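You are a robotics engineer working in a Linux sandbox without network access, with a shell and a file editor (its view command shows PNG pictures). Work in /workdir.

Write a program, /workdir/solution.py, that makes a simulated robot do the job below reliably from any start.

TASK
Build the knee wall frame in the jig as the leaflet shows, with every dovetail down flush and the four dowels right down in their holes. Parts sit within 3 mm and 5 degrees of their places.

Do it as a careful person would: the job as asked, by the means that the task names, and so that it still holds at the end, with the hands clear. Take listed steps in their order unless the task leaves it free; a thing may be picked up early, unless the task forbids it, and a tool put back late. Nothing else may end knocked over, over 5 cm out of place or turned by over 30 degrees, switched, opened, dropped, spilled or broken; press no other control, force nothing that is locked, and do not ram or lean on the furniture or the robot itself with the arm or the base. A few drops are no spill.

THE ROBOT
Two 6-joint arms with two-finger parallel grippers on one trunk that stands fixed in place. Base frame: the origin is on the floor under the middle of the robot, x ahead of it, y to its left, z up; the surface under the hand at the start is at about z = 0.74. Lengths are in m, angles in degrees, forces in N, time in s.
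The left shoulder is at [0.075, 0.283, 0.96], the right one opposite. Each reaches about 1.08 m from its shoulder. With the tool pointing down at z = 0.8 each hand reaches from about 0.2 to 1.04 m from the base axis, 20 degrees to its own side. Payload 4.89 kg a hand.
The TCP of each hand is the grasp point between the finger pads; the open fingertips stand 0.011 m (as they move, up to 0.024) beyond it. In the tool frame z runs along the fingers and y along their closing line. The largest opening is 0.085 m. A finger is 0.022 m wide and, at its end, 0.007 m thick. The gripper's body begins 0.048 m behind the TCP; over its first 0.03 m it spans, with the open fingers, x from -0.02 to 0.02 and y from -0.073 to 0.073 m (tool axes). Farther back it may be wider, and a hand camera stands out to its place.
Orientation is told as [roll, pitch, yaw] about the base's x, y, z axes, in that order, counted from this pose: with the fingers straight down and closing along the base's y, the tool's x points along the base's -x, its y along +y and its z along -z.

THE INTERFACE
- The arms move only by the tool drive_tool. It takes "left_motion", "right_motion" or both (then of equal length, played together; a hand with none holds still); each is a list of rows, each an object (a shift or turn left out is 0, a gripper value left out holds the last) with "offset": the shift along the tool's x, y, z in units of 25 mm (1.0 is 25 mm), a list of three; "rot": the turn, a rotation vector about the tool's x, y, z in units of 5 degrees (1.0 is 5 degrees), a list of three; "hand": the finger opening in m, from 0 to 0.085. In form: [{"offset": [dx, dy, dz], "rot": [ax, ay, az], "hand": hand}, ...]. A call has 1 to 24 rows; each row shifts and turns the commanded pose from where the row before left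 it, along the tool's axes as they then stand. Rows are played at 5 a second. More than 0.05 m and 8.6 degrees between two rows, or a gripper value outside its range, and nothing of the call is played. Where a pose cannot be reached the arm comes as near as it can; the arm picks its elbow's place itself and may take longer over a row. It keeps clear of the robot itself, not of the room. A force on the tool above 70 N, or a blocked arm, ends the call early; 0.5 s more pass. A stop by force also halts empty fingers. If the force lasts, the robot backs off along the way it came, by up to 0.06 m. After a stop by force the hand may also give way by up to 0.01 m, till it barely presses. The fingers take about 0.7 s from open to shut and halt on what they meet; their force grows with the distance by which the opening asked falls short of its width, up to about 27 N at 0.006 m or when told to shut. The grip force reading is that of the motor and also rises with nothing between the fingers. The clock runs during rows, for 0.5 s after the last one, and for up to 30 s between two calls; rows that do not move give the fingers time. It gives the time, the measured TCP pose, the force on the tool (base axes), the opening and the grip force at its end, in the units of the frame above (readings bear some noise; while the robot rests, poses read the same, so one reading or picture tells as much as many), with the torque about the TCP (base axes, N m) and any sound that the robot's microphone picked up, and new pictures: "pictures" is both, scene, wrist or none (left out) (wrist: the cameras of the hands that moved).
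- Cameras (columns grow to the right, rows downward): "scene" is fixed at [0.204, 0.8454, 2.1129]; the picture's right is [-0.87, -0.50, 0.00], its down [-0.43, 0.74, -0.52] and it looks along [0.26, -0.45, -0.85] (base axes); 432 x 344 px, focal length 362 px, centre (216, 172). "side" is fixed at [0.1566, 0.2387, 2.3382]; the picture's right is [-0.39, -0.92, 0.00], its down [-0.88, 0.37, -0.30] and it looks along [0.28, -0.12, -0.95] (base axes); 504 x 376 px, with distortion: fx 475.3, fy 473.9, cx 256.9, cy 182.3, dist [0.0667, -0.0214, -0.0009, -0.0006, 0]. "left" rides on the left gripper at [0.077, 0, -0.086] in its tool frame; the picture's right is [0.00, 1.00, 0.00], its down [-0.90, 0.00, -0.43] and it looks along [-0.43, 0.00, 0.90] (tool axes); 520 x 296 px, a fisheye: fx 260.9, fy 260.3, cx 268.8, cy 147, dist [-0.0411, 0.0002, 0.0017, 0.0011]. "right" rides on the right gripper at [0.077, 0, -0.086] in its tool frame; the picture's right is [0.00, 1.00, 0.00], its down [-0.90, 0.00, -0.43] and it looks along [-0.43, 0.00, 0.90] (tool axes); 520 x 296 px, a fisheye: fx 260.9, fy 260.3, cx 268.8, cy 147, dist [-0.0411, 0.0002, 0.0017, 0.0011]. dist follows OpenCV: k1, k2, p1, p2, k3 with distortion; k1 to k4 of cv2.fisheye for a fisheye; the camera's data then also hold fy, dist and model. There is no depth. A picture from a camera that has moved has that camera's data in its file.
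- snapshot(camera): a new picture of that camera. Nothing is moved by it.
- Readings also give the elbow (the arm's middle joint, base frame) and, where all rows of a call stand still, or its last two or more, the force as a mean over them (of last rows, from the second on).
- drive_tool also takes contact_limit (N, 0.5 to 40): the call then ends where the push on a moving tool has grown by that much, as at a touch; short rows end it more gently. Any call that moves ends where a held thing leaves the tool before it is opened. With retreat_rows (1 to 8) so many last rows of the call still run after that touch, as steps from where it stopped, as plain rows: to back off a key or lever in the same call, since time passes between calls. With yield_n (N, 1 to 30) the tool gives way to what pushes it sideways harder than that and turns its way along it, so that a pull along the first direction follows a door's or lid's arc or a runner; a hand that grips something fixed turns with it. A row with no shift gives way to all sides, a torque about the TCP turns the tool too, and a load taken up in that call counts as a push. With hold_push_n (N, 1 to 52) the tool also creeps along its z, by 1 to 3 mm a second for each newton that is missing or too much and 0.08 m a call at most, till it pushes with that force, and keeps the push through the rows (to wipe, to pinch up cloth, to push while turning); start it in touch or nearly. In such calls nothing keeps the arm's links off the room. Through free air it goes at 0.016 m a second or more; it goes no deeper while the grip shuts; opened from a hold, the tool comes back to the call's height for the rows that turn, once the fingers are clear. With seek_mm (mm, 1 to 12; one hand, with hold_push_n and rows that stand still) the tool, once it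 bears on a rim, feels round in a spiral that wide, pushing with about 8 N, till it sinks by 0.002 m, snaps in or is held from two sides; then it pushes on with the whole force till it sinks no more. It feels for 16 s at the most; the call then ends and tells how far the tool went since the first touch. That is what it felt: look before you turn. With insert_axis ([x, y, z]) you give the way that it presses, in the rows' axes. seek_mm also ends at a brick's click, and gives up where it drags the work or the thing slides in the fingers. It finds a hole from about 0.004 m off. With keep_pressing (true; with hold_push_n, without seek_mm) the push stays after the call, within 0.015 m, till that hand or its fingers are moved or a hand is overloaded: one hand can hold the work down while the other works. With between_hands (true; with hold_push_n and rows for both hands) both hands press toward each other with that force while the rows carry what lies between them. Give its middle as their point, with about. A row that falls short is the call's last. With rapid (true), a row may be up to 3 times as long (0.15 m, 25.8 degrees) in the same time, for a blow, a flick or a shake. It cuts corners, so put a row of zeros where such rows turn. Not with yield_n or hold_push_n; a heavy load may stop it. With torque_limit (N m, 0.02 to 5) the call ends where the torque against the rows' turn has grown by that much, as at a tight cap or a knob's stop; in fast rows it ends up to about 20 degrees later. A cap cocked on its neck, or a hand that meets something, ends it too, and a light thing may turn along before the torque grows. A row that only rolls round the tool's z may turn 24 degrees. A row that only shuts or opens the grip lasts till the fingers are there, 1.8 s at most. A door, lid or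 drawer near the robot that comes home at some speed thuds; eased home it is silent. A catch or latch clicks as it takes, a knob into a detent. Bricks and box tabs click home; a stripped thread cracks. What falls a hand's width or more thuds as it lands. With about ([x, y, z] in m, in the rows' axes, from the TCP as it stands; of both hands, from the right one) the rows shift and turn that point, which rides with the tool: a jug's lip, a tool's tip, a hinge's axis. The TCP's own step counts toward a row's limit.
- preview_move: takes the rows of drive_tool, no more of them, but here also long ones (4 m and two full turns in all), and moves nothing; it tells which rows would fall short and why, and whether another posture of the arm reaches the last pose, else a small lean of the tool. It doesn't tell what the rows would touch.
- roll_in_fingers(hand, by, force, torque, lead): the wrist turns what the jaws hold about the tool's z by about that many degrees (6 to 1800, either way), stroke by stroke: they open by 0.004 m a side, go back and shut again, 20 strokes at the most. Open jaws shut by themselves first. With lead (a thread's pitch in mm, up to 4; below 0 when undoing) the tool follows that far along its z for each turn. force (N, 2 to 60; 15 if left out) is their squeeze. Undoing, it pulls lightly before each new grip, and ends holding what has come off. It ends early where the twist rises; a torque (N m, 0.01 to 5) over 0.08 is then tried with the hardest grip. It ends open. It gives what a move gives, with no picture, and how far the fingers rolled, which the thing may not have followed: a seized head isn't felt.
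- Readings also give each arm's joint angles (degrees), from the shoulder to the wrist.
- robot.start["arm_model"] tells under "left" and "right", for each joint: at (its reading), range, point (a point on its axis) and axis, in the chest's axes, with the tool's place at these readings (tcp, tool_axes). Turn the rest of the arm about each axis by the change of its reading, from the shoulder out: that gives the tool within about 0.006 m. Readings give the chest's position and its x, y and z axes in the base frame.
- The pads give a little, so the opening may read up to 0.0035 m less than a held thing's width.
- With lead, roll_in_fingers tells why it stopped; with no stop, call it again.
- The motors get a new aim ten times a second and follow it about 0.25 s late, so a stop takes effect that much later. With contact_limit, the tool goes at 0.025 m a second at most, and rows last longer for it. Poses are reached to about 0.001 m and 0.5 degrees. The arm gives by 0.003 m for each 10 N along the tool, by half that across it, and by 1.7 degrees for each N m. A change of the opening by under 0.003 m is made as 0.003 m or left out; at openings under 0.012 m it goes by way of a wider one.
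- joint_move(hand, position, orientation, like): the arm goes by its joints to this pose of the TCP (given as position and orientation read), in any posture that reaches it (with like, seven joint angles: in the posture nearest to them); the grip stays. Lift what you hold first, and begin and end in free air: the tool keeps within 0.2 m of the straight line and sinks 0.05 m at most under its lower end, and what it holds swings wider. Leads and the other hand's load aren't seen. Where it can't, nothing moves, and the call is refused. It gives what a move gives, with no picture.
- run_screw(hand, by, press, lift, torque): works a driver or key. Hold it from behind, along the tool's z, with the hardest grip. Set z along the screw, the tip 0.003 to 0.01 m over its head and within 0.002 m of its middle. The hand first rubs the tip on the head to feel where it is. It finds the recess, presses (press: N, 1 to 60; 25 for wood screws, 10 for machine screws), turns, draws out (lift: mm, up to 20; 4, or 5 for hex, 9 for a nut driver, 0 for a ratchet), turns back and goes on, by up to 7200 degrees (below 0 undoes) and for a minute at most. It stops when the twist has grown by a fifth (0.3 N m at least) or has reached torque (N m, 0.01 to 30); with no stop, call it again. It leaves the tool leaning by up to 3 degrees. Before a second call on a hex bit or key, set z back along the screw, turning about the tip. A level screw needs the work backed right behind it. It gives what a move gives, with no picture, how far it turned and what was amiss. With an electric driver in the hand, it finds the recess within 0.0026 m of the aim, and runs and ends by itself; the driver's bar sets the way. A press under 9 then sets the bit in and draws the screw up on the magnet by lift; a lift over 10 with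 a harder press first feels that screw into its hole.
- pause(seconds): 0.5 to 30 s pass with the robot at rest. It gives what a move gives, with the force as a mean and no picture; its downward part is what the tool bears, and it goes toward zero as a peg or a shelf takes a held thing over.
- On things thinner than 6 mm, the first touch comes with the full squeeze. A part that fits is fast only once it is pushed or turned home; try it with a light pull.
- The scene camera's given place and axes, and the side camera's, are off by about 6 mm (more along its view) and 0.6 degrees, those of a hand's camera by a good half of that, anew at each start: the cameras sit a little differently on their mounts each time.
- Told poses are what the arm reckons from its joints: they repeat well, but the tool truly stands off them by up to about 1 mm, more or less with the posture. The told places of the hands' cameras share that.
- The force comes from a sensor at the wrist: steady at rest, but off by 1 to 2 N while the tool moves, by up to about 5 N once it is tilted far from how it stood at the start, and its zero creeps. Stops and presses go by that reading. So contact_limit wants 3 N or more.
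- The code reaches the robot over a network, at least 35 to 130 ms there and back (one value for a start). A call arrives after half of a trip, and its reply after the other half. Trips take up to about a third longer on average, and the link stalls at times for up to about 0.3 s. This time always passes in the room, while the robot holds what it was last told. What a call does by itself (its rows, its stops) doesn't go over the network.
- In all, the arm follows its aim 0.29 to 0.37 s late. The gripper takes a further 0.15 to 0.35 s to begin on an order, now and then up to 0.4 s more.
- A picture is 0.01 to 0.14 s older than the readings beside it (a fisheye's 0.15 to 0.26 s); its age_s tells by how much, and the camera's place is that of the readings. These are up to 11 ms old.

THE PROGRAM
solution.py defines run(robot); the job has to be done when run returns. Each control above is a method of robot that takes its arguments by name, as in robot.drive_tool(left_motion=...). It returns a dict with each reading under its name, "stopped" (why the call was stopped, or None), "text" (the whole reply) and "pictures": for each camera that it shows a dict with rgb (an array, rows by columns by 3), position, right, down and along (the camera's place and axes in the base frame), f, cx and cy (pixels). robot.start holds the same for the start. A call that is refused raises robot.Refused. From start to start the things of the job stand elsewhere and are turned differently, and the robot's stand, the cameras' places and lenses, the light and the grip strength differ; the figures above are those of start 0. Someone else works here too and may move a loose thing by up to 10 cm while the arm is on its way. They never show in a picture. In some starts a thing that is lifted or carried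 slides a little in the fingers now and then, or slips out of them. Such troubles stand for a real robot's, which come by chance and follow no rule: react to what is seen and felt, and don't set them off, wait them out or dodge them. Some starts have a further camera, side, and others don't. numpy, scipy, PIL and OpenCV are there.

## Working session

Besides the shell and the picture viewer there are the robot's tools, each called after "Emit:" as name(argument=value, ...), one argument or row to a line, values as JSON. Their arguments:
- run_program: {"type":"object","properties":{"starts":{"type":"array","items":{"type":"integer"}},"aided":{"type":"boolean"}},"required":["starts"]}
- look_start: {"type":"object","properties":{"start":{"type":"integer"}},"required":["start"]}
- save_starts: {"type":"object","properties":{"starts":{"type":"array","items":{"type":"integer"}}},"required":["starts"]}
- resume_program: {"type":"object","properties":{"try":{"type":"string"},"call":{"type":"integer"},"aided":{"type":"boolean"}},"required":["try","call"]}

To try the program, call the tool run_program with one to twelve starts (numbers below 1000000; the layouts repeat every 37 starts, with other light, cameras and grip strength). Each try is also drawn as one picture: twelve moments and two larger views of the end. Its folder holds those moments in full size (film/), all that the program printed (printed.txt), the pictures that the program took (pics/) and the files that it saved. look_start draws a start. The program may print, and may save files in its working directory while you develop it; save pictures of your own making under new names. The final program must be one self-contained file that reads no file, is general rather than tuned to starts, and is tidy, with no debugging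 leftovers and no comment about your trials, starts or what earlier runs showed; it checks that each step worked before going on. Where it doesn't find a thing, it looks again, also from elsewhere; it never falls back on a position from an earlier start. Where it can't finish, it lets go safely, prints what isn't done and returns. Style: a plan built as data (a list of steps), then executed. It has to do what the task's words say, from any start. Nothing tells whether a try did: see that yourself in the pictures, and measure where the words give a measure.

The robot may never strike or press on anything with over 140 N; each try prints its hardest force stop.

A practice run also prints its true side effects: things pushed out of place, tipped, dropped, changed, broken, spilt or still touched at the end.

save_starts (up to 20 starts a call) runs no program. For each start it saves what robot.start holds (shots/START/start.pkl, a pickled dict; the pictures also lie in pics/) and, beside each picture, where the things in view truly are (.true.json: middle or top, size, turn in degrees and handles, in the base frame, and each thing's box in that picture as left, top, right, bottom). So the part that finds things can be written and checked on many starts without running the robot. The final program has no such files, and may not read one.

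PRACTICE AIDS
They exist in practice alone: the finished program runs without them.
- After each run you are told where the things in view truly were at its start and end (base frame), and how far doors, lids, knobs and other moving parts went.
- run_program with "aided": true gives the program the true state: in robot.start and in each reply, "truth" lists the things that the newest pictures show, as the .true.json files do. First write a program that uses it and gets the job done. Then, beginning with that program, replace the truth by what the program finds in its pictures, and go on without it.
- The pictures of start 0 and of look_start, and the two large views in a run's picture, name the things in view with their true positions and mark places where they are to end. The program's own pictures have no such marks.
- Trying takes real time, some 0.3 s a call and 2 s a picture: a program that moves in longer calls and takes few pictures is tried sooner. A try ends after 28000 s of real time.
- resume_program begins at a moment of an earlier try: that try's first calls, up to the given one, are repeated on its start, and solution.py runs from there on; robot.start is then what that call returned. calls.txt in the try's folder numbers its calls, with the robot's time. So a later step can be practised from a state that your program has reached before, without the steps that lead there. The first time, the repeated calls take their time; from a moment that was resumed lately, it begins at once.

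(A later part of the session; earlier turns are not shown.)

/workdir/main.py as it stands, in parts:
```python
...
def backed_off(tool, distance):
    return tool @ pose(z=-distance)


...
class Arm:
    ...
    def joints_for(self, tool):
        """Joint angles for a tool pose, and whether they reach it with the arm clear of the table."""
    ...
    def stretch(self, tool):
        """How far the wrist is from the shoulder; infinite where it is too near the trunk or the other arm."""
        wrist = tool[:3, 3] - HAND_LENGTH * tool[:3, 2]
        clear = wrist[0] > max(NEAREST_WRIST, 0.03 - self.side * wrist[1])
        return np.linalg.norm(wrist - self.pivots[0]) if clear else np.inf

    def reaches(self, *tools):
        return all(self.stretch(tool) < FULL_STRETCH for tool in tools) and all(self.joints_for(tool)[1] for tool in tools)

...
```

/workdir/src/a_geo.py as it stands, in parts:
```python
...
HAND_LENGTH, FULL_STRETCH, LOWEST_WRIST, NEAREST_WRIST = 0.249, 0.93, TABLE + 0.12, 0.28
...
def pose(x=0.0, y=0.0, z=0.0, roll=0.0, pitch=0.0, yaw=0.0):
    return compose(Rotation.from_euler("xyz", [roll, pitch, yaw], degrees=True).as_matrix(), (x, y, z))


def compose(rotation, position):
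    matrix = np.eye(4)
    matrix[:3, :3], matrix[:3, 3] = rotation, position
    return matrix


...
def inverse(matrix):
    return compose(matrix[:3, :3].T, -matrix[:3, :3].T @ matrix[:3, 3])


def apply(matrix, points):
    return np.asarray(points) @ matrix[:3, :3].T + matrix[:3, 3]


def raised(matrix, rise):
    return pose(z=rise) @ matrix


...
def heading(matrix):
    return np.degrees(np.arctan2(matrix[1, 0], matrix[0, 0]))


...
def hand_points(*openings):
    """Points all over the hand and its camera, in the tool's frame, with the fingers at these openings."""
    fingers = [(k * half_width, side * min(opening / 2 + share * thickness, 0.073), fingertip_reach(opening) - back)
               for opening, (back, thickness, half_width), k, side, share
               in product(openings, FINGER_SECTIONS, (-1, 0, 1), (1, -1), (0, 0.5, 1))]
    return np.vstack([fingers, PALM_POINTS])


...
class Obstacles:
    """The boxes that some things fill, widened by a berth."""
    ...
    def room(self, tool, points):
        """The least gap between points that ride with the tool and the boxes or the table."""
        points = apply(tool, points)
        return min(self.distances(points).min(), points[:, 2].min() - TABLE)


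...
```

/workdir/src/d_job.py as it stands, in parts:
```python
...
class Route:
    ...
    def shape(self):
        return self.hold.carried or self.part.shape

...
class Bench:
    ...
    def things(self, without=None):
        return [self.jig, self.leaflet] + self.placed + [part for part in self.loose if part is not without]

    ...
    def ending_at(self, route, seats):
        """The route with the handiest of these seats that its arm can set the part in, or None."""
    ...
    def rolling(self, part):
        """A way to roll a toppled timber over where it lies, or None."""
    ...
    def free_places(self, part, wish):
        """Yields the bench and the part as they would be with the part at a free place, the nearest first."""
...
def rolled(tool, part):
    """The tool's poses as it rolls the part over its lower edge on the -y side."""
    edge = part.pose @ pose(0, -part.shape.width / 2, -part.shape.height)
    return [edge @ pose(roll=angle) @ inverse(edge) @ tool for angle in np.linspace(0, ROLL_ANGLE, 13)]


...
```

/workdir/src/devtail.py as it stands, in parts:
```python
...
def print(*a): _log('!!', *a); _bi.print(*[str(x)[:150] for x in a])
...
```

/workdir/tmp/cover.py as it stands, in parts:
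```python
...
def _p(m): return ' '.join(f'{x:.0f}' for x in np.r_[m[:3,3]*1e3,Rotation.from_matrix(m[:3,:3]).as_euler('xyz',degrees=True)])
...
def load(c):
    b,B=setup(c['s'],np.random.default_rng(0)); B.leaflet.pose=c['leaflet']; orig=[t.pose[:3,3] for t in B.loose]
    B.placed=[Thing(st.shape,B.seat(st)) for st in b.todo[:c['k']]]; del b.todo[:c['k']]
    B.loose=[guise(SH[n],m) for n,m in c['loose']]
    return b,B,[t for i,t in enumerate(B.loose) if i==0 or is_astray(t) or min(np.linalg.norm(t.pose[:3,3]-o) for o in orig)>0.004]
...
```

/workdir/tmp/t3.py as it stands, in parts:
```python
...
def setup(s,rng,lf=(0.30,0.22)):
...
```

```bash
cd /workdir; sed -n '421,$p' src/d_job.py
```

```text
        everywhere = apply(self.bench.jig.pose, list(product((-0.08, 0.22), (-0.52, -0.18, 0.18, 0.52), (0,))))
        everywhere = sorted(everywhere, key=lambda site: np.linalg.norm(site - last))
        for site in leads + everywhere * (self.searches < SEARCHES):
            if self.missing()[step.shape] or (self.missing() and any(site is lead for lead in leads)):
                for spot in self.inspect(site)[:2]:
                    if self.missing()[step.shape]:
                        self.inspect(spot)
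        self.searches += bool(self.missing()[step.shape])

    # Handling a part

    def reach_for(self, route):
        """Brings the fingers to the part, after a last look at it."""
        arm, part, hold = self.use(route.arm), route.part, route.hold
        self.bench.tried[arm, hold] += 20
        self.travel(arm, backed_off(route.grasp, LOOK_BACK), hold.opening)
        if not self.still_there([arm.look()], part):
            self.lose(part, part.pose[:3, 3])
            raise Setback(f"the {part.shape.name} is no longer where it was")
        arm.settle(backed_off(route.grasp, 0.045))
        touched = arm.feel(route.grasp, force=8 if hold.margin > 0 else 15, stride=0.005)
        if touched and np.linalg.norm((arm.tool - route.grasp)[:3, 3]) > 0.002:
            self.lose(part, part.pose[:3, 3])
            raise Setback(f"the fingers met something on the way to the {part.shape.name}")

    def grasp(self, route):
        self.reach_for(route)
        route.arm.set_fingers(0)
        self.carrying = route
        route.grip, route.bias = centred(inverse(route.arm.tool) @ route.grasp @ route.hold.grip), np.eye(4)
        self.check_hold()

    def gauge(self):
        """Measures the grip on a timber that still stands flat, which shows up the bias of such a measurement."""
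        route, view = self.carrying, self.carrying.arm.look()
        seen = self.measure_grip(view, route.shape.solid)
        if not seen or np.linalg.norm(route.tip) > 10:
            self.release()
            raise Setback(f"the {route.shape.name} is not in the fingers as it should be")
        if level_under(route.part) and level_under(seen) and abs(route.held[2, 1]) < 0.03:
            route.grip = centred(inverse(view.tool) @ levelled([view], seen, held=True).pose)
        route.bias = inverse(seen.pose) @ route.held

    def lose(self, part, site):
        self.bench.loose.remove(part)
        self.leads.append(site)

    def holds_part(self):
        return abs(self.carrying.arm.reading("finger_gap") - self.carrying.hold.span) < 0.004

    def check_hold(self):
        if not self.holds_part():
            raise Setback(f"the {self.carrying.shape.name} is not in the fingers")

    def measure_grip(self, view, shape):
        """Finds how the part sits in the fingers; returns it as it is seen, or None if it cannot be made out."""
        route = self.carrying
        self.check_hold()
        held = find_held(view, shape, route.grip @ inverse(route.bias))
        if held:
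            route.grip = centred(inverse(view.tool) @ held.pose @ route.bias)
        return held

    def lift(self):
        route = self.carrying
        start, lift = route.arm.tool, self.bench.lift(route, route.held)
        if lift > 0.005:
            route.arm.move(raised(start, min(lift, 0.03)), stride=0.01)
            self.check_hold()
            route.arm.move(self.bench.lifted(route.arm, start, lift), stride=0.02)
        self.check_hold()

    def carry(self):
        """Takes the part to above its seat; a dowel stops just short of the frame."""
        route, arm = self.carrying, self.carrying.arm
        self.lift()
        way = self.bench.way_round(route, route.held[:3, 3]) if route.shape.kind is DOWEL else []
        way = [tool for tool in map(route.tool_for, way) if self.bench.can_pass(arm, tool)]
        for tool in way or [route.tool_for(raised(route.seat, self.bench.lift(route, route.seat)))]:
            self.travel(arm, tool)
        self.check_hold()

    def lower(self, clear, has_caught=lambda: False):
        """Lowers the part from this far above its seat until it goes no further; a brush in passing does not count."""
        route, arm = self.carrying, self.carrying.arm
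        arm.settle(route.tool_for(raised(route.seat, min(clear + 0.009, self.bench.lift(route, route.seat)))))
        goal = route.tool_for(raised(route.seat, -route.shape.sink))
        for _ in range(5):
            before = arm.tool[2, 3]
            touched = arm.feel(goal, force=route.shape.push)
            self.check_hold()
            if has_caught() or not touched or not goal[2, 3] + 0.006 < arm.tool[2, 3] < before - 0.001:
                return

    def fit_timber(self):
        """Lowers the timber into the frame. An end that catches tips it, and the next try aims off from there."""
        def has_caught():
            if not self.measure_grip(route.arm.look(), route.shape):
                raise Setback(f"the {route.shape.name} cannot be made out over its place")
            return abs(route.held[2, 0]) > 0.045

        route = self.carrying
        if not self.measure_grip(route.arm.look(), route.shape.solid) or np.linalg.norm(route.tip) > MOST_TIP:
            raise Setback(f"the {route.shape.name} has shifted too far in the fingers")
        self.lower(0.025 if route.shape is PLATE else HEIGHT, has_caught)
        if not is_seated(route.shape, route.held, route.seat):
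            route.seat = route.seat @ pose(-0.0012 * np.sign(route.held[2, 0]))
            raise Setback(f"the {route.shape.name} did not go right down")

    def fit_dowel(self):
        route, view = self.carrying, self.carrying.arm.look()
        self.measure_grip(view, DOWEL)
        if np.linalg.norm(route.tip) > MOST_TIP:
            raise Setback("the dowel has shifted too far in the fingers")
        route.seat = find_hole(view, route.seat)
        self.lower(HOLE_DEPTH)
        if route.held[2, 3] - route.seat[2, 3] > HOLE_DEPTH - 0.015:
            raise Setback("the dowel did not go into its hole")

    def release(self):
        """Lets go and draws back. The part then counts as astray until it has been seen."""
        route, self.carrying = self.carrying, None
        self.lose(route.part, route.held[:3, 3])
        route.arm.set_fingers(route.hold.opening)
        route.arm.move(backed_off(route.arm.tool, 0.04), backed_off(route.arm.tool, LOOK_BACK), stride=0.02)

    def set_down(self):
        self.carry()
        self.lower(HEIGHT)
        self.release()

    def put_away(self):
        self.carrying.seat = self.bench.resting_place(self.carrying)
        self.set_down()

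    # Setting things right

    def roll_over(self, route):
        """Rolls a toppled timber over its edge, past the point of balance, and eases it down."""
        arm, shape = route.arm, route.shape
        self.grasp(route)
        tools = rolled(arm.tool, route.part)
        arm.move(*(raised(tool, 0.002) for tool in tools), stride=0.01)
        arm.feel(raised(tools[-1], -0.002), force=4, stride=0.0005)
        self.carrying = None
        self.lose(route.part, arm.tool[:3, 3])
        arm.set_fingers(shape.width + 0.004)
        arm.move(backed_off(arm.tool, 0.07), stride=0.004)
        arm.move(raised(arm.tool, 0.1))

    def slide(self, route):
        """Drags or pushes a part along the surface that it lies on."""
        arm, part = route.arm, route.part
        move = inverse(part.pose) @ route.seat
        self.reach_for(route)
        self.lose(part, route.seat[:3, 3])
        if route.hold.span:
            arm.set_fingers(0)
        start = raised(arm.tool, 0.002 * bool(route.hold.span))
        arm.feel(start, part.pose @ move @ inverse(part.pose) @ start, force=15, stride=0.005)
        arm.set_fingers(route.hold.opening)
        arm.move(backed_off(arm.tool, 0.06), stride=0.01)

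    def move_aside(self, route):
        self.grasp(route)
        self.set_down()

    def step_for(self, part):
        return next(step for step in self.todo if step.shape is part.shape.kind)

    def remedy(self, part):
        """An action and its route for one move toward having the part upright and free, or None."""
        bench = self.bench
        if route := bench.rolling(part):
            return self.roll_over, route
        if route := bench.way_aside(part, self.step_for(part)):
            return self.move_aside, route
        for neighbour in bench.in_the_way(part):
            if route := bench.way_aside(neighbour, self.step_for(neighbour), hemmed=part):
                return self.move_aside, route
        if not isinstance(part.shape, Dowel) and (route := bench.way_out(part)):
            return self.slide, route
        return None

    def sort_out(self, part):
        remedy = self.remedy(part)
        if not remedy:
            self.lose(part, part.pose[:3, 3])
            raise Setback(f"there is no way to take the {part.shape.name} from where it lies")
        action, route = remedy
        action(route)

    def choose(self, step, parts):
        """The route for this step, such that the part's twin can still be set as well."""
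        twins = [other for other in self.todo if other is not step and other.shape is step.shape]
        routes = [route for route in (self.bench.route(part, step) for part in parts) if route]
        if len(routes) == 2 and len(twins) == 1:
            for route in routes:
                rest = self.bench.route(parts[route.part is parts[0]], twins[0])
                route.cost += rest.cost if rest else 1000
        return min(routes, key=lambda route: route.cost, default=None)

    def prepare(self, step):
        """Deals with what has fallen or shifted, and returns the step's route; None if its part is in already."""
        bench, seats = self.bench, [self.bench.seat(step) @ pose(yaw=turn) for turn in step.shape.symmetries]
        if step.shape is DOWEL and self.leads and self.dowel_is_home(self.arm_for(seats[0][:3, 3]), seats[0]):
            return None
        for _ in range(ATTEMPTS):
            self.track_down(step)
            parts = [part for part in bench.loose if part.shape.kind is step.shape]
            if not parts:
                raise Setback(f"no {step.shape.name} is to be seen")
            for part, seat in product(parts, seats):
                if part.shape is step.shape and is_seated(part.shape, part.pose, seat):
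                    bench.loose.remove(part)
                    return None
            stray = max(filter(is_astray, bench.loose), key=lambda part: part.pose[2, 3], default=None)
            if stray and stray.shape is not step.shape:
                self.sort_out(stray)
            elif route := self.choose(step, [stray] if stray else parts):
                return route
            else:
                self.sort_out(stray or parts[0])
        raise Setback(f"the {step.shape.name} cannot be got ready")

    # The steps

    def dowel_rise(self, arm, seat):
        """How far the dowel in this hole stands proud of its place; None if none is seen there."""
        tools = self.stations(arm, seat[:3, 3], seat[2, 3] + 0.09, sorted(range(-120, 121, 30), key=abs))
        nearest = min(tools, key=lambda tool: round(np.linalg.norm((tool @ pose(-0.04) - seat)[:2, 3]), 2))
        views, dowel = [self.look_from(arm, nearest)], Thing(SET_DOWEL, seat, (0.001, 0.001, 0.004) + (1e-5,) * 3)
        scan(views, dowel, [raised(seat, rise) for rise in np.arange(-0.002, HOLE_DEPTH, 0.001)], 0.0012)
        fit(views, [dowel], (3, 2, 2))
        return dowel.pose[2, 3] - seat[2, 3] if min(dowel.support) > 0.5 else None

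    def press_down(self, arm, top):
        """Presses on the top of a set dowel with the shut fingertips, and tells how far down they got."""
        tools = [backed_off(compose((top @ hold.tool)[:3, :3], top[:3, 3]), fingertip_reach(0)) for hold in DOWEL.holds]
        tools = [tool for tool in tools if self.bench.can_pass(arm, raised(tool, 0.05)) and self.bench.can_pass(arm, tool)]
        tool = min(tools, key=lambda tool: awkwardness(tool) + 300 * tool[2, 2])
        self.travel(arm, raised(tool, 0.05), 0)
        arm.settle(raised(tool, 0.01))
        arm.feel(raised(tool, -HOLE_DEPTH), force=18)
        sunk = tool[2, 3] - arm.tool[2, 3]
        arm.move(raised(arm.tool, 0.05))
        return sunk

    def dowel_is_home(self, arm, seat):
        """Looks whether a dowel is right down in this hole, and presses it home if it stands proud."""
        rise = self.dowel_rise(arm, seat)
        if rise is not None and rise > 0.002:
            rise -= self.press_down(arm, raised(seat, rise))
        return rise is not None and abs(rise) < 0.004

    def confirm(self, route):
        """Checks the part that has just been let go."""
        if route.shape is DOWEL:
            in_place = self.dowel_is_home(route.arm, route.seat)
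        else:
            seen = Thing(route.shape, route.seat, (0.001, 0.001, 0.005, 0.3, 1, 0.5))
            fit([route.arm.look()], [seen], (4, 3, 2, 2))
            in_place = seen.support[0] > 0.65 and abs(seen.pose[2, 3] - route.seat[2, 3]) < 0.006
        if not in_place:
            raise Setback(f"the {route.shape.name} is not seen in its place")
        self.leads.pop()

    def set_part(self, step):
        if not self.carrying:
            route = self.prepare(step)
            if route is None:
                return
            self.grasp(route)
            if step.shape is not DOWEL:
                self.gauge()
        route = self.carrying
        self.carry()
        if step.shape is DOWEL:
            self.fit_dowel()
        else:
            self.fit_timber()
        self.release()
        self.confirm(route)

    def recover(self, step):
        """Notes where a part slipped out; a part still held gets one more try, then a fresh grasp."""
        route = self.carrying
        if not route:
            return
        route.arm.set_fingers(0)
        route.setbacks += 1
        if not self.holds_part():
            self.carrying = None
            self.lose(route.part, route.arm.tool[:3, 3])
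            route.arm.set_fingers(route.hold.opening)
        elif route.setbacks > 4:
            self.release()
        elif route.setbacks > 2 or np.linalg.norm(route.tip) > MOST_TIP or not self.is_bound_for(route, step):
            self.put_away()

    def is_bound_for(self, route, step):
        return route.shape is step.shape and np.linalg.norm((route.seat - self.bench.seat(step))[:3, 3]) < 0.006

    def attempt(self, step):
        self.bench.tried.clear()
        self.searches = 0
        for _ in range(ATTEMPTS):
            if succeeds(self.set_part, step):
                return True
            while self.carrying and not succeeds(self.recover, step):
                pass
            if self.searches > SEARCHES:
                break
        return False

    def build(self):
        if any(succeeds(self.survey) for _ in range(3)):
            while self.todo and self.attempt(self.todo[0]):
                step = self.todo.pop(0)
                self.bench.placed.append(Thing(step.shape, self.bench.seat(step)))
        if self.carrying and not succeeds(self.put_away) and self.carrying:
            succeeds(self.release)
        for arm in self.arms:
            succeeds(self.park, arm)


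def succeeds(action, *arguments):
    try:
        action(*arguments)
        return True
    except Setback as setback:
        print(f"Setback: {setback}.")
        return False


def is_astray(part):
    """Whether it is a timber that does not stand upright on the table."""
    return isinstance(part.shape, Bar) and not (isinstance(part.shape, Timber) and level_under(part) == TABLE)


def camera_at(x, y, z, yaw, tilt):
    """The tool pose that has the hand's camera at this place."""
    return pose(x, y, z, pitch=tilt, yaw=yaw) @ FINGERS_DOWN @ pose(-0.077, 0, 0.086)


def run(robot):
    builder = Builder(robot, build_plan())
    builder.build()
    for step in builder.todo:
        print(f"Not done: {step}.")
    if not builder.todo:
        print("The frame is built and dowelled.")
```

```bash
cd /workdir; cat src/c_arm.py; cat mk.sh hk.sh; cat src/harness.py; ./mk.sh; timeout 550 python3 tmp/cw.py 0:98 1:38 1:150 0:22 0:92 0:62
```

```text
# ---------------------------------------------------------------- arms

class Setback(Exception):
    """A step did not go as it should."""


def backed_off(tool, distance):
    return tool @ pose(z=-distance)


def yaw_and_lean(tool):
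    """Splits the tool's orientation into a turn about the vertical and a lean (a rotation vector)."""
    x, y, z, w = Rotation.from_matrix((tool @ FINGERS_DOWN)[:3, :3]).as_quat()
    yaw = np.degrees(2 * np.arctan2(z, w))
    return yaw, twist_between(pose(yaw=yaw), tool @ FINGERS_DOWN)[3:]


class Arm:
    """One arm with its gripper and camera. Both arms share the robot's latest reply."""

    def __init__(self, robot, name, reply):
        self.robot, self.name, self.reply = robot, name, reply
        self.side = 1 if name == "left" else -1
        self.camera = Camera(np.eye(4), np.ones(3))
        model = robot.start["arm_model"][name]
        self.real_joints = np.any(model["axis"], axis=1)
        self.axes = unit(np.array(model["axis"])[self.real_joints])
        self.pivots = np.array(model["point"])[self.real_joints] + reply["chest position"]
        self.rest = np.array(model["at"])[self.real_joints]
        self.limits = np.array(model["range"])[self.real_joints] + (4, -4)
        self.limits[2, 0] = 18
        self.rest_tool = compose(np.array(model["tool_axes"]).T, np.add(model["tcp"], reply["chest position"]))

    def reading(self, name):
        return self.reply[f"{self.name}_{name}"]

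    @property
    def tool(self):
        return pose(*self.reading("position"), *self.reading("orientation")) @ FINGERS_DOWN

    def joints_for(self, tool):
        """Joint angles for a tool pose, and whether they reach it with the arm clear of the table."""
        joints, weight = self.rest.copy(), np.array([1, 1, 1, 0.005, 0.005, 0.005])
        for _ in range(30):
            chain, axes, pivots = np.eye(4), [], []
            for axis, pivot, angle in zip(self.axes, self.pivots, joints - self.rest):
                axes.append(chain[:3, :3] @ axis)
                pivots.append(apply(chain, pivot))
                turn = cv2.Rodrigues(axis * np.radians(angle))[0]
                chain = chain @ compose(turn, pivot - turn @ pivot)
            now = chain @ self.rest_tool
            error = (twist_between(now, tool).reshape(2, 3) @ now[:3, :3].T).ravel() * weight
            if np.abs(error).max() < 2e-4:
                break
            jacobian = np.c_[np.radians(np.cross(axes, now[:3, 3] - pivots)), axes].T * weight[:, None]
            change = np.linalg.solve(jacobian.T @ jacobian + 3e-8 * np.eye(6), jacobian.T @ error)
            joints += change * min(1, 30 / np.abs(change).max())
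            joints[2] = max(joints[2], 3)
        joints[5] = wrap(joints[5])
        within = np.all((joints > self.limits[:, 0]) & (joints < self.limits[:, 1]))
        return joints, bool(within and np.min(pivots[:5], axis=0)[2] > LOWEST_WRIST and np.abs(error).max() < 2e-4)

    def stretch(self, tool):
        """How far the wrist is from the shoulder; infinite where it is too near the trunk or the other arm."""
        wrist = tool[:3, 3] - HAND_LENGTH * tool[:3, 2]
        clear = wrist[0] > max(NEAREST_WRIST, 0.03 - self.side * wrist[1])
        return np.linalg.norm(wrist - self.pivots[0]) if clear else np.inf

    def reaches(self, *tools):
        return all(self.stretch(tool) < FULL_STRETCH for tool in tools) and all(self.joints_for(tool)[1] for tool in tools)

    def _line(self, start, goal, stride):
        """Poses on a straight line, turning the way round that the last joint allows."""
        (yaw, lean), (goal_yaw, goal_lean) = yaw_and_lean(start), yaw_and_lean(goal)
        sense = -np.sign(self.axes[5] @ self.rest_tool[:3, 2])
        wrist_turn = sense * (self.joints_for(goal)[0][5] - self.joints_for(start)[0][5])
        turn, shift = wrist_turn + wrap(goal_yaw - yaw - wrist_turn), goal[:3, 3] - start[:3, 3]
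        count = max(np.linalg.norm(shift) / stride, np.hypot(turn, np.linalg.norm(goal_lean - lean)) / 7.5, 1)
        return [pose(*start[:3, 3] + k * shift, yaw=yaw + k * turn)
                @ twisted(np.r_[0, 0, 0, lean + k * (goal_lean - lean)]) @ FINGERS_DOWN
                for k in np.linspace(0, 1, int(np.ceil(count)) + 1)[1:]]

    def path(self, goals, stride):
        poses = [self.tool]
        for goal in goals:
            poses += self._line(poses[-1], goal, stride)
        return poses

    def _drive(self, rows, **options):
        try:
            self.reply.update(self.robot.drive_tool(**{f"{self.name}_motion": rows}, **options))
        except self.robot.Refused as refusal:
            raise Setback(f"the {self.name} arm refused a move: {refusal}") from refusal
        return self.reply["stopped"]

    def _follow(self, goals, stride, opening=None, **options):
        """Goes through the goals and tells why it stopped early, if it did."""
        path = self.path(goals, stride)
        twists = [twist_between(*pair) for pair in zip(path, path[1:] + path[-1:])]
        rows = [{"offset": (twist[:3] / 0.025).tolist(), "rot": (twist[3:] / 5).tolist()} for twist in twists]
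        if opening is not None:
            rows[0]["hand"] = opening
        for first in range(0, len(rows), 24):
            stopped = self._drive(rows[first:first + 24], **options)
            if stopped:
                return stopped
        return None

    def move(self, *goals, stride=0.04, opening=None):
        stopped = self._follow(goals, stride, opening)
        if stopped:
            raise Setback(f"the {self.name} arm was stopped: {stopped}")

    def settle(self, goal):
        """Moves to the goal and takes up what error is left."""
        for _ in range(3):
            self.move(goal, stride=0.02)
            error = np.abs(twist_between(self.tool, goal))
            if error[:3].max() < 0.0007 and error[3:].max() < 0.4:
                return
        if error[:3].max() > 0.003 or error[3:].max() > 1.5:
            raise Setback(f"the {self.name} arm does not get to its goal")

    def feel(self, *goals, force, stride=0.003):
        """Moves gently through the goals and tells whether something stopped it."""
        return bool(self._follow(goals, stride, contact_limit=force))

    def set_fingers(self, opening):
        self._drive([{"hand": opening}, {}])

    def look(self):
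        self._drive([{}], pictures="wrist")
        return View(self.camera, self.reply["pictures"][self.name], self.tool, self.reading("finger_gap"))

    def rise(self):
        """Draws the empty hand back along its fingers and takes it up, drawn in where its reach demands."""
        if self.tool[2, 3] < TRAVEL_HEIGHT - 0.01:
            clear = backed_off(self.tool, min(0.05, TRAVEL_HEIGHT - self.tool[2, 3]))
            goal = raised(clear, TRAVEL_HEIGHT - clear[2, 3])
            while not self.reaches(goal) and goal[0, 3] > 0.6:
                goal = pose(x=-0.02) @ goal
            self.move(clear, goal)
#!/bin/bash
cd /workdir; cat src/a_geo.py src/b_vis.py src/c_arm.py src/d_job.py > main.py
if [ "$1" = final ]; then cp main.py solution.py; else cat main.py src/devtail.py > solution.py; fi
python3 -m py_compile solution.py && wc -l main.py
#!/bin/bash
cd /workdir; ./mk.sh; cat src/harness.py >> solution.py; echo "SEED = $1; CHANCE = $2" >> solution.py

# ---- dev harness: forced drops
_H = dict(rows=None, n=0)
_rng = None
_drive0 = Arm._drive
def _drive(s, rows, **o):
    if _H['rows'] is not None and not o and 'offset' in rows[0]:
        if _H['rows'] < len(rows):
            k = _H['rows']; _H['rows'] = None; rows = [dict(r) for r in rows[:k + 4]]
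            spin = _rng.normal(size=3) * (0.4, 0.3, 0.0)
            for r in rows[max(k - 1, 0):k + 2]:
                v = np.add(r['rot'], spin); r['rot'] = (v * min(1, 1.7 / (np.linalg.norm(v) + 1e-9))).tolist()
            rows[max(k - 1, 0)]['hand'] = min(s.reading('finger_gap') + 0.02, 0.085)
            _drive0(s, rows); _drive0(s, [{'hand': 0}, {}, {}]); _log('   FORCED DROP'); return 'forced'
        _H['rows'] -= len(rows)
    return _drive0(s, rows, **o)
Arm._drive = _drive
_carry0 = Builder.carry
_dropped = Counter()
def _carry(s):
    global _rng
    if _rng is None: _rng = np.random.default_rng(int(abs(s.bench.jig.pose[:2, 3].sum()) * 1e7) + SEED)
    st = s.todo[0]; r = s.carrying
    if _dropped[st] < REPEAT and s.is_bound_for(r, st) and not r.setbacks:
        _dropped[st] += 1
        if _rng.random() < CHANCE.get(st.shape, CHANCE.get(None, 0)):
            way = [r.held] + (s.bench.way_round(r, r.held[:3, 3]) if st.shape is DOWEL else [r.seat])
            d = np.linalg.norm(np.diff([m[:2, 3] for m in way], axis=0), axis=1).sum()
            _H['rows'] = int(_rng.integers(5, 10) if _rng.random() < 0.35 else _rng.integers(10, 12 + d / 0.03))
    try: return _carry0(s)
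    finally: _H['rows'] = None
Builder.carry = _carry
def _attempt(s, step, old=Builder.attempt):
    ok = old(s, step)
    if not ok: _log('!! GAVE UP'); _bi.print('GAVE UP', step)
    return ok
Builder.attempt = _attempt
ATTEMPTS, SEARCHES, REPEAT = 5, 1, 1
def print(*a):
    _log('!!', *a)
    if 'forced' not in str(a[0]) and 'Not done' not in str(a[0]) and _H.get('last') != a[0]: _bi.print(*[str(x)[:110] for x in a])
    _H['last'] = a[0]
_sort0 = Builder.sort_out
def _sort(s, part):
    try: return _sort0(s, part)
    except Setback as e:
        if 'no way' in str(e):
            _H['n'] += 1
            if _H['n'] > 1: s.searches = 9
        raise
Builder.sort_out = _sort
1981 main.py
0:98 ['wall /side'] takes 12 group [] free 118 rollable 0 [] 20
1:38 ['end s/side'] takes 12 group [] free 160 rollable 0 [] 18
1:150 ['jack /side'] takes 0 group [] free 3000 rollable 41 [] 17
0:22 ['jack /end'] takes 0 group [] free 3000 rollable 0 [] 2
0:92 ['dowel/lying'] takes 0 group [] free 3000 rollable 0 [] 10
0:62 ['dowel/lying'] takes 12 group [] free 3000 rollable 0 [] 4
```

View /workdir/tmp/m.png

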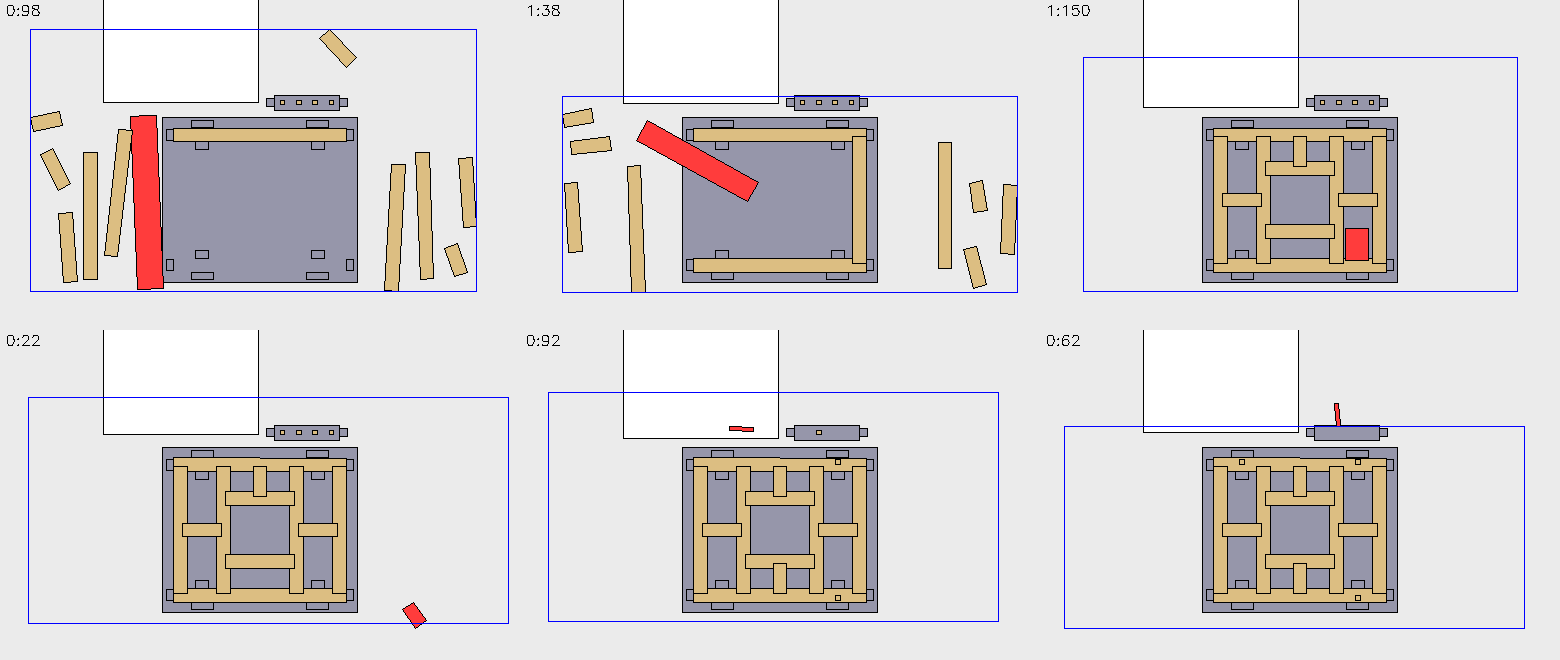

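```bash
cd /workdir; cat > tmp/cx.py <<'E'
import sys; AA=sys.argv[1:]; sys.argv[1:]=['none']; exec(open('/workdir/tmp/cw.py').read())
for a in AA:
    f,i=a.split(':'); c=pickle.load(open(f'/workdir/tmp/drops_{f}.pkl','rb'))[int(i)]; b,B,hot=load(c); part=hot[0]
    takes=list(islice(B.takes(part,part.shape.holds),12)); print(a,[(t.arm.name,round(t.hold.cost)) for t in takes]); print(_p(inverse(B.jig.pose)@part.pose))
    fp=list(B.free_places(part,part.pose)); st=Counter()
    for x,m in fp:
        r=bool(x.rolling(m)); e=any(B.ending_at(t,[m.pose]) for t in takes); st[round(heading(m.pose)),round(m.pose[2,3],3),r,e,len(list(x.takes(m,m.shape.fingertip_holds)))]+=1
    print(st)
E
timeout 550 python3 tmp/cx.py 0:98 1:38
```

```text
0:98 [('left', 64), ('right', 64), ('left', 64), ('right', 64), ('left', 74), ('left', 74), ('right', 74), ('right', 74), ('left', 74), ('left', 74), ('right', 74), ('right', 74)]
-6 301 -26 43 -0 2
Counter({(90, np.float64(0.79), False, True, 8): 40, (-90, np.float64(0.79), False, True, 8): 39, (75, np.float64(0.79), False, True, 8): 10, (-75, np.float64(0.79), False, True, 8): 9, (105, np.float64(0.79), False, True, 8): 9, (-105, np.float64(0.79), False, True, 8): 9, (60, np.float64(0.79), False, True, 8): 1, (-90, np.float64(0.79), False, True, 6): 1})
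1:38 [('left', 44), ('left', 45), ('left', 44), ('right', 44), ('left', 45), ('right', 44), ('left', 55), ('left', 54), ('right', 54), ('left', 55), ('right', 55), ('right', 55)]
108 229 -25 0 0 61
Counter({(-90, np.float64(0.79), False, True, 8): 35, (90, np.float64(0.79), False, True, 8): 35, (-75, np.float64(0.79), False, True, 8): 21, (75, np.float64(0.79), False, True, 8): 21, (-105, np.float64(0.79), False, True, 8): 19, (105, np.float64(0.79), False, True, 8): 19, (0, np.float64(0.778), False, True, 4): 4, (0, np.float64(0.778), False, True, 2): 2, (0, np.float64(0.778), False, True, 3): 2, (-120, np.float64(0.79), False, True, 8): 1, (120, np.float64(0.79), False, True, 8): 1})
```

```bash
cd /workdir; cat > tmp/cx.py <<'E'
import sys; AA=sys.argv[1:]; sys.argv[1:]=['none']; exec(open('/workdir/tmp/cw.py').read())
for a in AA:
    f,i=a.split(':'); c=pickle.load(open(f'/workdir/tmp/drops_{f}.pkl','rb'))[int(i)]; b,B,hot=load(c); part=hot[0]
    print(a,B.jig.pose[:3,3],heading(B.jig.pose))
    fp=list(B.free_places(part,part.pose)); st=Counter()
    for x,m in fp:
      if round(heading(m.pose)) in (-90,0) and abs(m.pose[1,3]-B.jig.pose[1,3])<0.0125 or round(heading(m.pose))==0:
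        ob=Obstacles(x.things(without=m),0.008); o=[]
        for route in x.takes(m,m.shape.fingertip_holds):
            tools = rolled(route.grasp, m)[::4]
            tools += [backed_off(tools[-1], 0.07), raised(backed_off(tools[-1], 0.07), 0.1)]
            o.append((route.arm.name[0],round(1e3*min(ob.room(t,hand_points(m.shape.width)) for t in tools),1),''.join('01'[route.arm.reaches(t)] for t in tools)))
        print(_p(m.pose),o)
E
timeout 550 python3 tmp/cx.py 0:98 1:38
```

```text
0:98 [ 0.675 -0.05   0.815] 0.0
675 -57 790 0 0 -90 [('r', np.float64(2.2), '111001'), ('r', np.float64(2.2), '111001'), ('r', np.float64(2.2), '111001'), ('r', np.float64(2.2), '111001'), ('l', np.float64(2.2), '111001'), ('l', np.float64(2.2), '111001'), ('l', np.float64(2.2), '111001'), ('l', np.float64(2.2), '111001')]
650 -57 790 0 0 -90 [('r', np.float64(2.2), '111001'), ('r', np.float64(2.2), '111001'), ('r', np.float64(2.2), '111001'), ('r', np.float64(2.2), '111001'), ('l', np.float64(2.2), '111001'), ('l', np.float64(2.2), '111001'), ('l', np.float64(2.2), '111001'), ('l', np.float64(2.2), '111001')]
700 -57 790 0 0 -90 [('r', np.float64(2.2), '111001'), ('r', np.float64(2.2), '111001'), ('r', np.float64(2.2), '111001'), ('r', np.float64(2.2), '111001'), ('l', np.float64(2.2), '111001'), ('l', np.float64(2.2), '111001'), ('l', np.float64(2.2), '111001'), ('l', np.float64(2.2), '111001')]
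725 -57 790 0 0 -90 [('r', np.float64(2.2), '111001'), ('r', np.float64(2.2), '111001'), ('r', np.float64(2.2), '111001'), ('r', np.float64(2.2), '111001'), ('l', np.float64(2.2), '111001'), ('l', np.float64(2.2), '111001'), ('l', np.float64(2.2), '111001'), ('l', np.float64(2.2), '111001')]
750 -57 790 0 0 -90 [('r', np.float64(2.2), '111001'), ('r', np.float64(2.2), '111001'), ('r', np.float64(2.2), '111001'), ('r', np.float64(2.2), '111001'), ('l', np.float64(2.2), '111001'), ('l', np.float64(2.2), '111001'), ('l', np.float64(2.2), '111001'), ('l', np.float64(2.2), '111001')]
1:38 [ 0.675 -0.05   0.815] 0.0
750 -39 790 0 0 -90 [('r', np.float64(2.2), '111001'), ('r', np.float64(2.2), '111001'), ('r', np.float64(2.2), '111001'), ('r', np.float64(2.2), '111001'), ('l', np.float64(2.2), '111001'), ('l', np.float64(2.2), '111001'), ('l', np.float64(2.2), '111001'), ('l', np.float64(2.2), '111001')]
725 -39 790 0 0 -90 [('r', np.float64(-12.0), '111001'), ('r', np.float64(-12.0), '111001'), ('r', np.float64(-12.0), '111001'), ('r', np.float64(-12.0), '111001'), ('l', np.float64(-12.0), '111001'), ('l', np.float64(-12.0), '111001'), ('l', np.float64(-12.0), '111001'), ('l', np.float64(-12.0), '111001')]
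700 -39 790 0 0 -90 [('r', np.float64(-22.6), '111001'), ('r', np.float64(-22.6), '111001'), ('r', np.float64(-22.6), '111001'), ('r', np.float64(-22.6), '111001'), ('l', np.float64(-22.6), '111001'), ('l', np.float64(-22.6), '111001'), ('l', np.float64(-22.6), '111001'), ('l', np.float64(-22.6), '111001')]
675 -39 790 0 0 -90 [('r', np.float64(-23.7), '111001'), ('r', np.float64(-23.7), '111001'), ('r', np.float64(-23.7), '111001'), ('r', np.float64(-23.7), '111001'), ('l', np.float64(-23.7), '111001'), ('l', np.float64(-23.7), '111001'), ('l', np.float64(-23.7), '111001'), ('l', np.float64(-23.7), '111001')]
650 -39 790 0 0 -90 [('r', np.float64(-20.8), '111001'), ('r', np.float64(-20.8), '111001'), ('r', np.float64(-20.8), '111001'), ('r', np.float64(-20.8), '111001'), ('l', np.float64(-20.8), '111001'), ('l', np.float64(-20.8), '111001'), ('l', np.float64(-20.8), '111001'), ('l', np.float64(-20.8), '111001')]
775 -386 778 0 0 0 [('r', np.float64(-26.8), '111111'), ('r', np.float64(-26.8), '111111')]
750 -386 778 0 0 0 [('r', np.float64(-26.8), '111111'), ('r', np.float64(-26.8), '111111')]
725 -386 778 0 0 0 [('r', np.float64(-26.8), '111111'), ('r', np.float64(-26.8), '111111'), ('r', np.float64(-26.8), '111111')]
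700 -386 778 0 0 0 [('r', np.float64(-26.8), '111111'), ('r', np.float64(-26.8), '111111'), ('r', np.float64(-26.8), '111111')]
675 -386 778 0 0 0 [('r', np.float64(-26.8), '111111'), ('r', np.float64(-26.8), '111111'), ('r', np.float64(-26.8), '111111'), ('r', np.float64(-26.8), '111111')]
650 -386 778 0 0 0 [('r', np.float64(-26.8), '111111'), ('r', np.float64(-26.8), '111111'), ('r', np.float64(-26.8), '111111'), ('r', np.float64(-26.8), '111111')]
625 -386 778 0 0 0 [('r', np.float64(-26.8), '111111'), ('r', np.float64(-26.8), '111111'), ('r', np.float64(-26.8), '111111'), ('r', np.float64(-26.8), '111111')]
600 -386 778 0 0 0 [('r', np.float64(-26.8), '111111'), ('r', np.float64(-26.8), '111111'), ('r', np.float64(-26.8), '111111'), ('r', np.float64(-26.8), '111111')]
```

```bash
cd /workdir; cat > tmp/cx.py <<'E'
import sys; AA=sys.argv[1:]; sys.argv[1:]=['none']; exec(open('/workdir/tmp/cw.py').read())
def detail(arm,tool):
    j,ok=arm.joints_for(tool); chain=np.eye(4); pv=[]
    for axis,pivot,angle in zip(arm.axes,arm.pivots,j-arm.rest):
        pv.append(apply(chain,pivot)); turn=cv2.Rodrigues(axis*np.radians(angle))[0]; chain=chain@compose(turn,pivot-turn@pivot)
    return ok,np.round(j).tolist(),np.round(np.array(pv)[:,2],3).tolist(),round(arm.stretch(tool),2)
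for a in AA:
    f,i=a.split(':'); c=pickle.load(open(f'/workdir/tmp/drops_{f}.pkl','rb'))[int(i)]; b,B,hot=load(c); part=hot[0]
    print(B.arms[0].limits.T, B.arms[0].pivots, B.arms[0].axes)
    fp=list(B.free_places(part,part.pose)); st=Counter()
    for x,m in fp:
      if abs(m.pose[1,3]-B.jig.pose[1,3])<0.0125 :
        ob=Obstacles(x.things(without=m),0.008); o=[]; seen=set()
        for route in x.takes(m,m.shape.fingertip_holds):
            if route.arm in seen: continue
            seen.add(route.arm)
            tools = rolled(route.grasp, m)[::4]
            tools += [backed_off(tools[-1], 0.07), raised(backed_off(tools[-1], 0.07), 0.1)]
            print(_p(m.pose),route.arm.name[0],round(1e3*min(ob.room(t,hand_points(m.shape.width)) for t in tools),1),''.join('01'[route.arm.reaches(t)] for t in tools),detail(route.arm,tools[3]))
E
timeout 550 python3 tmp/cx.py 0:98
```

```text
[[-166.  -91.   18.  -62. -166. -171.]
 [ 166.  108.  160.  269.  166.  171.]] [[ 0.0599 -0.4199  0.9603]
 [ 0.069  -0.2822  0.9603]
 [ 0.048  -0.4121  1.3851]
 [ 0.4064 -0.4357  1.2282]
 [ 0.4148 -0.309   1.2282]
 [ 0.5145 -0.3156  1.1281]] [[ 0.00000000e+00  0.00000000e+00  1.00000000e+00]
 [ 6.58021557e-02  9.97832690e-01  0.00000000e+00]
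 [ 6.58021557e-02  9.97832690e-01  0.00000000e+00]
 [-6.58021557e-02 -9.97832690e-01  0.00000000e+00]
 [-9.97832285e-01  6.58021291e-02  9.00029121e-04]
 [-9.99999375e-04 -4.99999687e-04 -9.99999375e-01]]
675 -57 790 0 0 90 r -23.7 111000 (False, [12.0, 127.0, 3.0, -381.0, 78.0, -84.0], [0.96, 0.96, 0.703, 0.449, 0.449, 0.488], np.float64(0.96))
675 -57 790 0 0 90 l -23.7 110000 (False, [18.0, 141.0, 3.0, -397.0, 72.0, 100.0], [0.96, 0.96, 0.63, 0.312, 0.312, 0.408], np.float64(1.01))
675 -57 790 0 0 -90 r 2.2 111001 (False, [29.0, 55.0, 116.0, 232.0, 116.0, 103.0], [0.96, 0.96, 1.205, 0.819, 0.819, 0.862], np.float64(0.48))
675 -57 790 0 0 -90 l 2.2 111001 (False, [40.0, 58.0, 102.0, 217.0, 125.0, -70.0], [0.96, 0.96, 1.189, 0.822, 0.822, 0.862], np.float64(0.56))
650 -57 790 0 0 75 r -19.2 111000 (False, [9.0, 68.0, 40.0, -310.0, 68.0, -79.0], [0.96, 0.96, 1.122, 1.007, 1.007, 0.872], np.float64(0.9))
650 -57 790 0 0 75 l -26.2 110000 (False, [23.0, 143.0, 3.0, -398.0, 82.0, 95.0], [0.96, 0.96, 0.623, 0.299, 0.299, 0.404], np.float64(1.02))
650 -57 790 0 0 90 r -22.6 111000 (False, [13.0, 124.0, 3.0, -379.0, 78.0, -84.0], [0.96, 0.96, 0.723, 0.487, 0.487, 0.512], np.float64(0.94))
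650 -57 790 0 0 90 l -22.6 110000 (False, [19.0, 139.0, 3.0, -395.0, 71.0, 100.0], [0.96, 0.96, 0.641, 0.333, 0.333, 0.422], np.float64(0.98))
650 -57 790 0 0 105 r -26.2 111000 (False, [17.0, 128.0, 3.0, -383.0, 88.0, 91.0], [0.96, 0.96, 0.697, 0.438, 0.438, 0.484], np.float64(0.96))
650 -57 790 0 0 105 l -19.2 111000 (False, [16.0, 110.0, 3.0, -357.0, 62.0, -74.0], [0.96, 0.96, 0.814, 0.661, 0.661, 0.597], np.float64(0.94))
650 -57 790 0 0 -90 r 2.2 111001 (False, [30.0, 54.0, 119.0, 234.0, 117.0, 104.0], [0.96, 0.96, 1.208, 0.819, 0.819, 0.862], np.float64(0.46))
650 -57 790 0 0 -90 l 2.2 111001 (False, [41.0, 57.0, 105.0, 218.0, 126.0, -69.0], [0.96, 0.96, 1.194, 0.822, 0.822, 0.862], np.float64(0.55))
700 -57 790 0 0 90 r -20.8 110000 (False, [12.0, 130.0, 3.0, -383.0, 78.0, -84.0], [0.96, 0.96, 0.688, 0.421, 0.421, 0.47], np.float64(0.98))
700 -57 790 0 0 90 l -34.7 110000 (False, [18.0, 143.0, 3.0, -398.0, 73.0, 100.0], [0.96, 0.96, 0.621, 0.296, 0.296, 0.398], np.float64(1.03))
700 -57 790 0 0 -105 r 2.2 111011 (False, [34.0, 56.0, 106.0, 215.0, 133.0, -63.0], [0.96, 0.96, 1.198, 0.826, 0.826, 0.862], np.float64(0.55))
700 -57 790 0 0 -105 l 2.2 111001 (False, [31.0, 57.0, 105.0, 225.0, 104.0, 97.0], [0.96, 0.96, 1.19, 0.817, 0.817, 0.862], np.float64(0.54))
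700 -57 790 0 0 -90 r 2.2 111001 (False, [27.0, 55.0, 113.0, 229.0, 114.0, 103.0], [0.96, 0.96, 1.202, 0.819, 0.819, 0.862], np.float64(0.5))
700 -57 790 0 0 -90 l 2.2 111001 (False, [38.0, 58.0, 99.0, 216.0, 124.0, -71.0], [0.96, 0.96, 1.183, 0.821, 0.821, 0.862], np.float64(0.58))
700 -57 790 0 0 -75 r 2.2 111001 (False, [18.0, 55.0, 117.0, 236.0, 93.0, 92.0], [0.96, 0.96, 1.205, 0.816, 0.816, 0.862], np.float64(0.46))
700 -57 790 0 0 -75 l 2.2 111011 (False, [43.0, 60.0, 91.0, 198.0, 140.0, -55.0], [0.96, 0.96, 1.174, 0.833, 0.833, 0.862], np.float64(0.64))
625 -57 790 0 0 90 r -12.0 111000 (False, [13.0, 112.0, 3.0, -365.0, 78.0, -84.0], [0.96, 0.96, 0.801, 0.635, 0.635, 0.597], np.float64(0.91))
625 -57 790 0 0 90 l -12.0 110000 (False, [19.0, 136.0, 3.0, -392.0, 71.0, 100.0], [0.96, 0.96, 0.656, 0.362, 0.362, 0.439], np.float64(0.96))
725 -57 790 0 0 -90 r 2.2 111001 (False, [26.0, 56.0, 110.0, 227.0, 113.0, 102.0], [0.96, 0.96, 1.198, 0.818, 0.818, 0.862], np.float64(0.51))
725 -57 790 0 0 -90 l 2.2 111001 (False, [36.0, 59.0, 96.0, 214.0, 122.0, -72.0], [0.96, 0.96, 1.176, 0.821, 0.821, 0.862], np.float64(0.6))
600 -57 790 0 0 90 r 2.2 111000 (False, [14.0, 48.0, 74.0, -282.0, 77.0, -84.0], [0.96, 0.96, 1.243, 1.035, 1.035, 0.895], np.float64(0.89))
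600 -57 790 0 0 90 l 2.2 111000 (False, [20.0, 124.0, 3.0, -378.0, 71.0, 100.0], [0.96, 0.96, 0.723, 0.488, 0.488, 0.508], np.float64(0.94))
750 -57 790 0 0 -90 r 2.2 111001 (False, [25.0, 57.0, 106.0, 225.0, 112.0, 101.0], [0.96, 0.96, 1.193, 0.818, 0.818, 0.862], np.float64(0.53))
750 -57 790 0 0 -90 l 2.2 111001 (False, [35.0, 61.0, 92.0, 212.0, 121.0, -73.0], [0.96, 0.96, 1.169, 0.82, 0.82, 0.862], np.float64(0.61))
```

```bash
cd /workdir; cat tmp/t3.py; cat > tmp/ik.py <<'E'
import sys; sys.argv[1:]=['none']; exec(open('/workdir/tmp/cover.py').read())
b,B=setup(0,np.random.default_rng(0)); rng=np.random.default_rng(1)
def fk(arm,j):
    chain=np.eye(4); pv=[]
    for axis,pivot,angle in zip(arm.axes,arm.pivots,j-arm.rest):
        pv.append(apply(chain,pivot)); turn=cv2.Rodrigues(axis*np.radians(angle))[0]; chain=chain@compose(turn,pivot-turn@pivot)
    return chain@arm.rest_tool,np.array(pv)
for arm in B.arms:
    n=bad=0; T=0; L=[]
    while n<1500:
        j=rng.uniform([-70,-20,20,-50,20,-165],[70,100,155,260,160,165]); t,pv=fk(arm,j)
        lean=np.degrees(np.arccos(-t[2,2]))
        if not(0.76<t[2,3]<1.0 and 0.4<t[0,3]<1.1 and lean<70 and pv[:5,2].min()>LOWEST_WRIST and arm.stretch(t)<FULL_STRETCH): continue
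        n+=1; t0=time.time(); jj,ok=arm.joints_for(t); T+=time.time()-t0
        if not ok: bad+=1; L.append((round(lean),np.round(j).tolist(),np.round(jj).tolist()))
    print(arm.name,bad,n,T/n); print(*sorted(L)[:6],sep='\n')
E
timeout 550 python3 tmp/ik.py
```

```text
import sys,pickle,time
sys.path.insert(0,'/workdir/tmp')
exec(open('/workdir/main.py').read())
from lay import truth
class R: pass
NM={s.name.split()[-1] if s is NOGGING else s.name:s for s in (PLATE, END_STUD, JAMB_STUD, HATCH_RAIL, NOGGING, JACK_STUD)}
def setup(s,rng,lf=(0.30,0.22)):
    r=R(); r.start=pickle.load(open(f'/workdir/shots/{s}/start.pkl','rb')); b=Builder(r,build_plan()); T=truth(s); B=b.bench
    d=min([t['centre'] for t in T if 'dowel' in t['name']],key=lambda c:c[1]); B.jig=Thing(JIG,pose(d[0]-0.27,d[1]+0.198,FRAME_TOP))
    B.leaflet=Thing(LEAFLET, B.jig.pose@pose(*lf,TABLE-FRAME_TOP))
    B.loose+=[Thing(RACKED_DOWEL,pose(d[0],d[1]+0.045*k,0.81)) for k in range(4)]
    for t in T:
        if 'dowel' in t['name']: pass
        else: B.loose.append(Thing([v for k,v in NM.items() if k in t['name']][0],pose(*t['centre'][:2],0.803,yaw=t['yaw']+180*rng.integers(2))))
    covered = np.vstack([apply(B.jig.pose, JIG.points)] + [footprint(part) for part in B.loose])
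    B.bounds = covered[:, :2].min(axis=0), covered[:, :2].max(axis=0)
    return b,B
if __name__=='__main__':
  rng=np.random.default_rng(int(sys.argv[1]))
  for s in range(int(sys.argv[2]),37,int(sys.argv[3])):
    b,B=setup(s,rng,(0.26,0.20) if len(sys.argv)>4 else (0.30,0.22)); out=[]; t0=time.time()
    while b.todo:
        st=b.todo[0]
        ro=b.choose(st,[p for p in B.loose if p.shape.kind is st.shape])
        if ro:
            B.loose.remove(ro.part); yaw,lean=yaw_and_lean(ro.grasp)
            if ro.hold.cost>10 or ro.cost>500: out.append(f'{st.shape.name[:4]}:{ro.arm.name[0]} c{ro.hold.cost:.0f} l{lean[0]:.0f},{lean[1]:.0f}'+(' TWIN' if ro.cost>500 else ''))
        else: out.append('FAIL '+str(st))
        B.placed.append(Thing(st.shape,B.seat(st))); b.todo.pop(0)
    print(s,round(time.time()-t0),'|'.join(out))
right 0 1500 0.0020220082600911457

left 0 1500 0.002146317958831787
```

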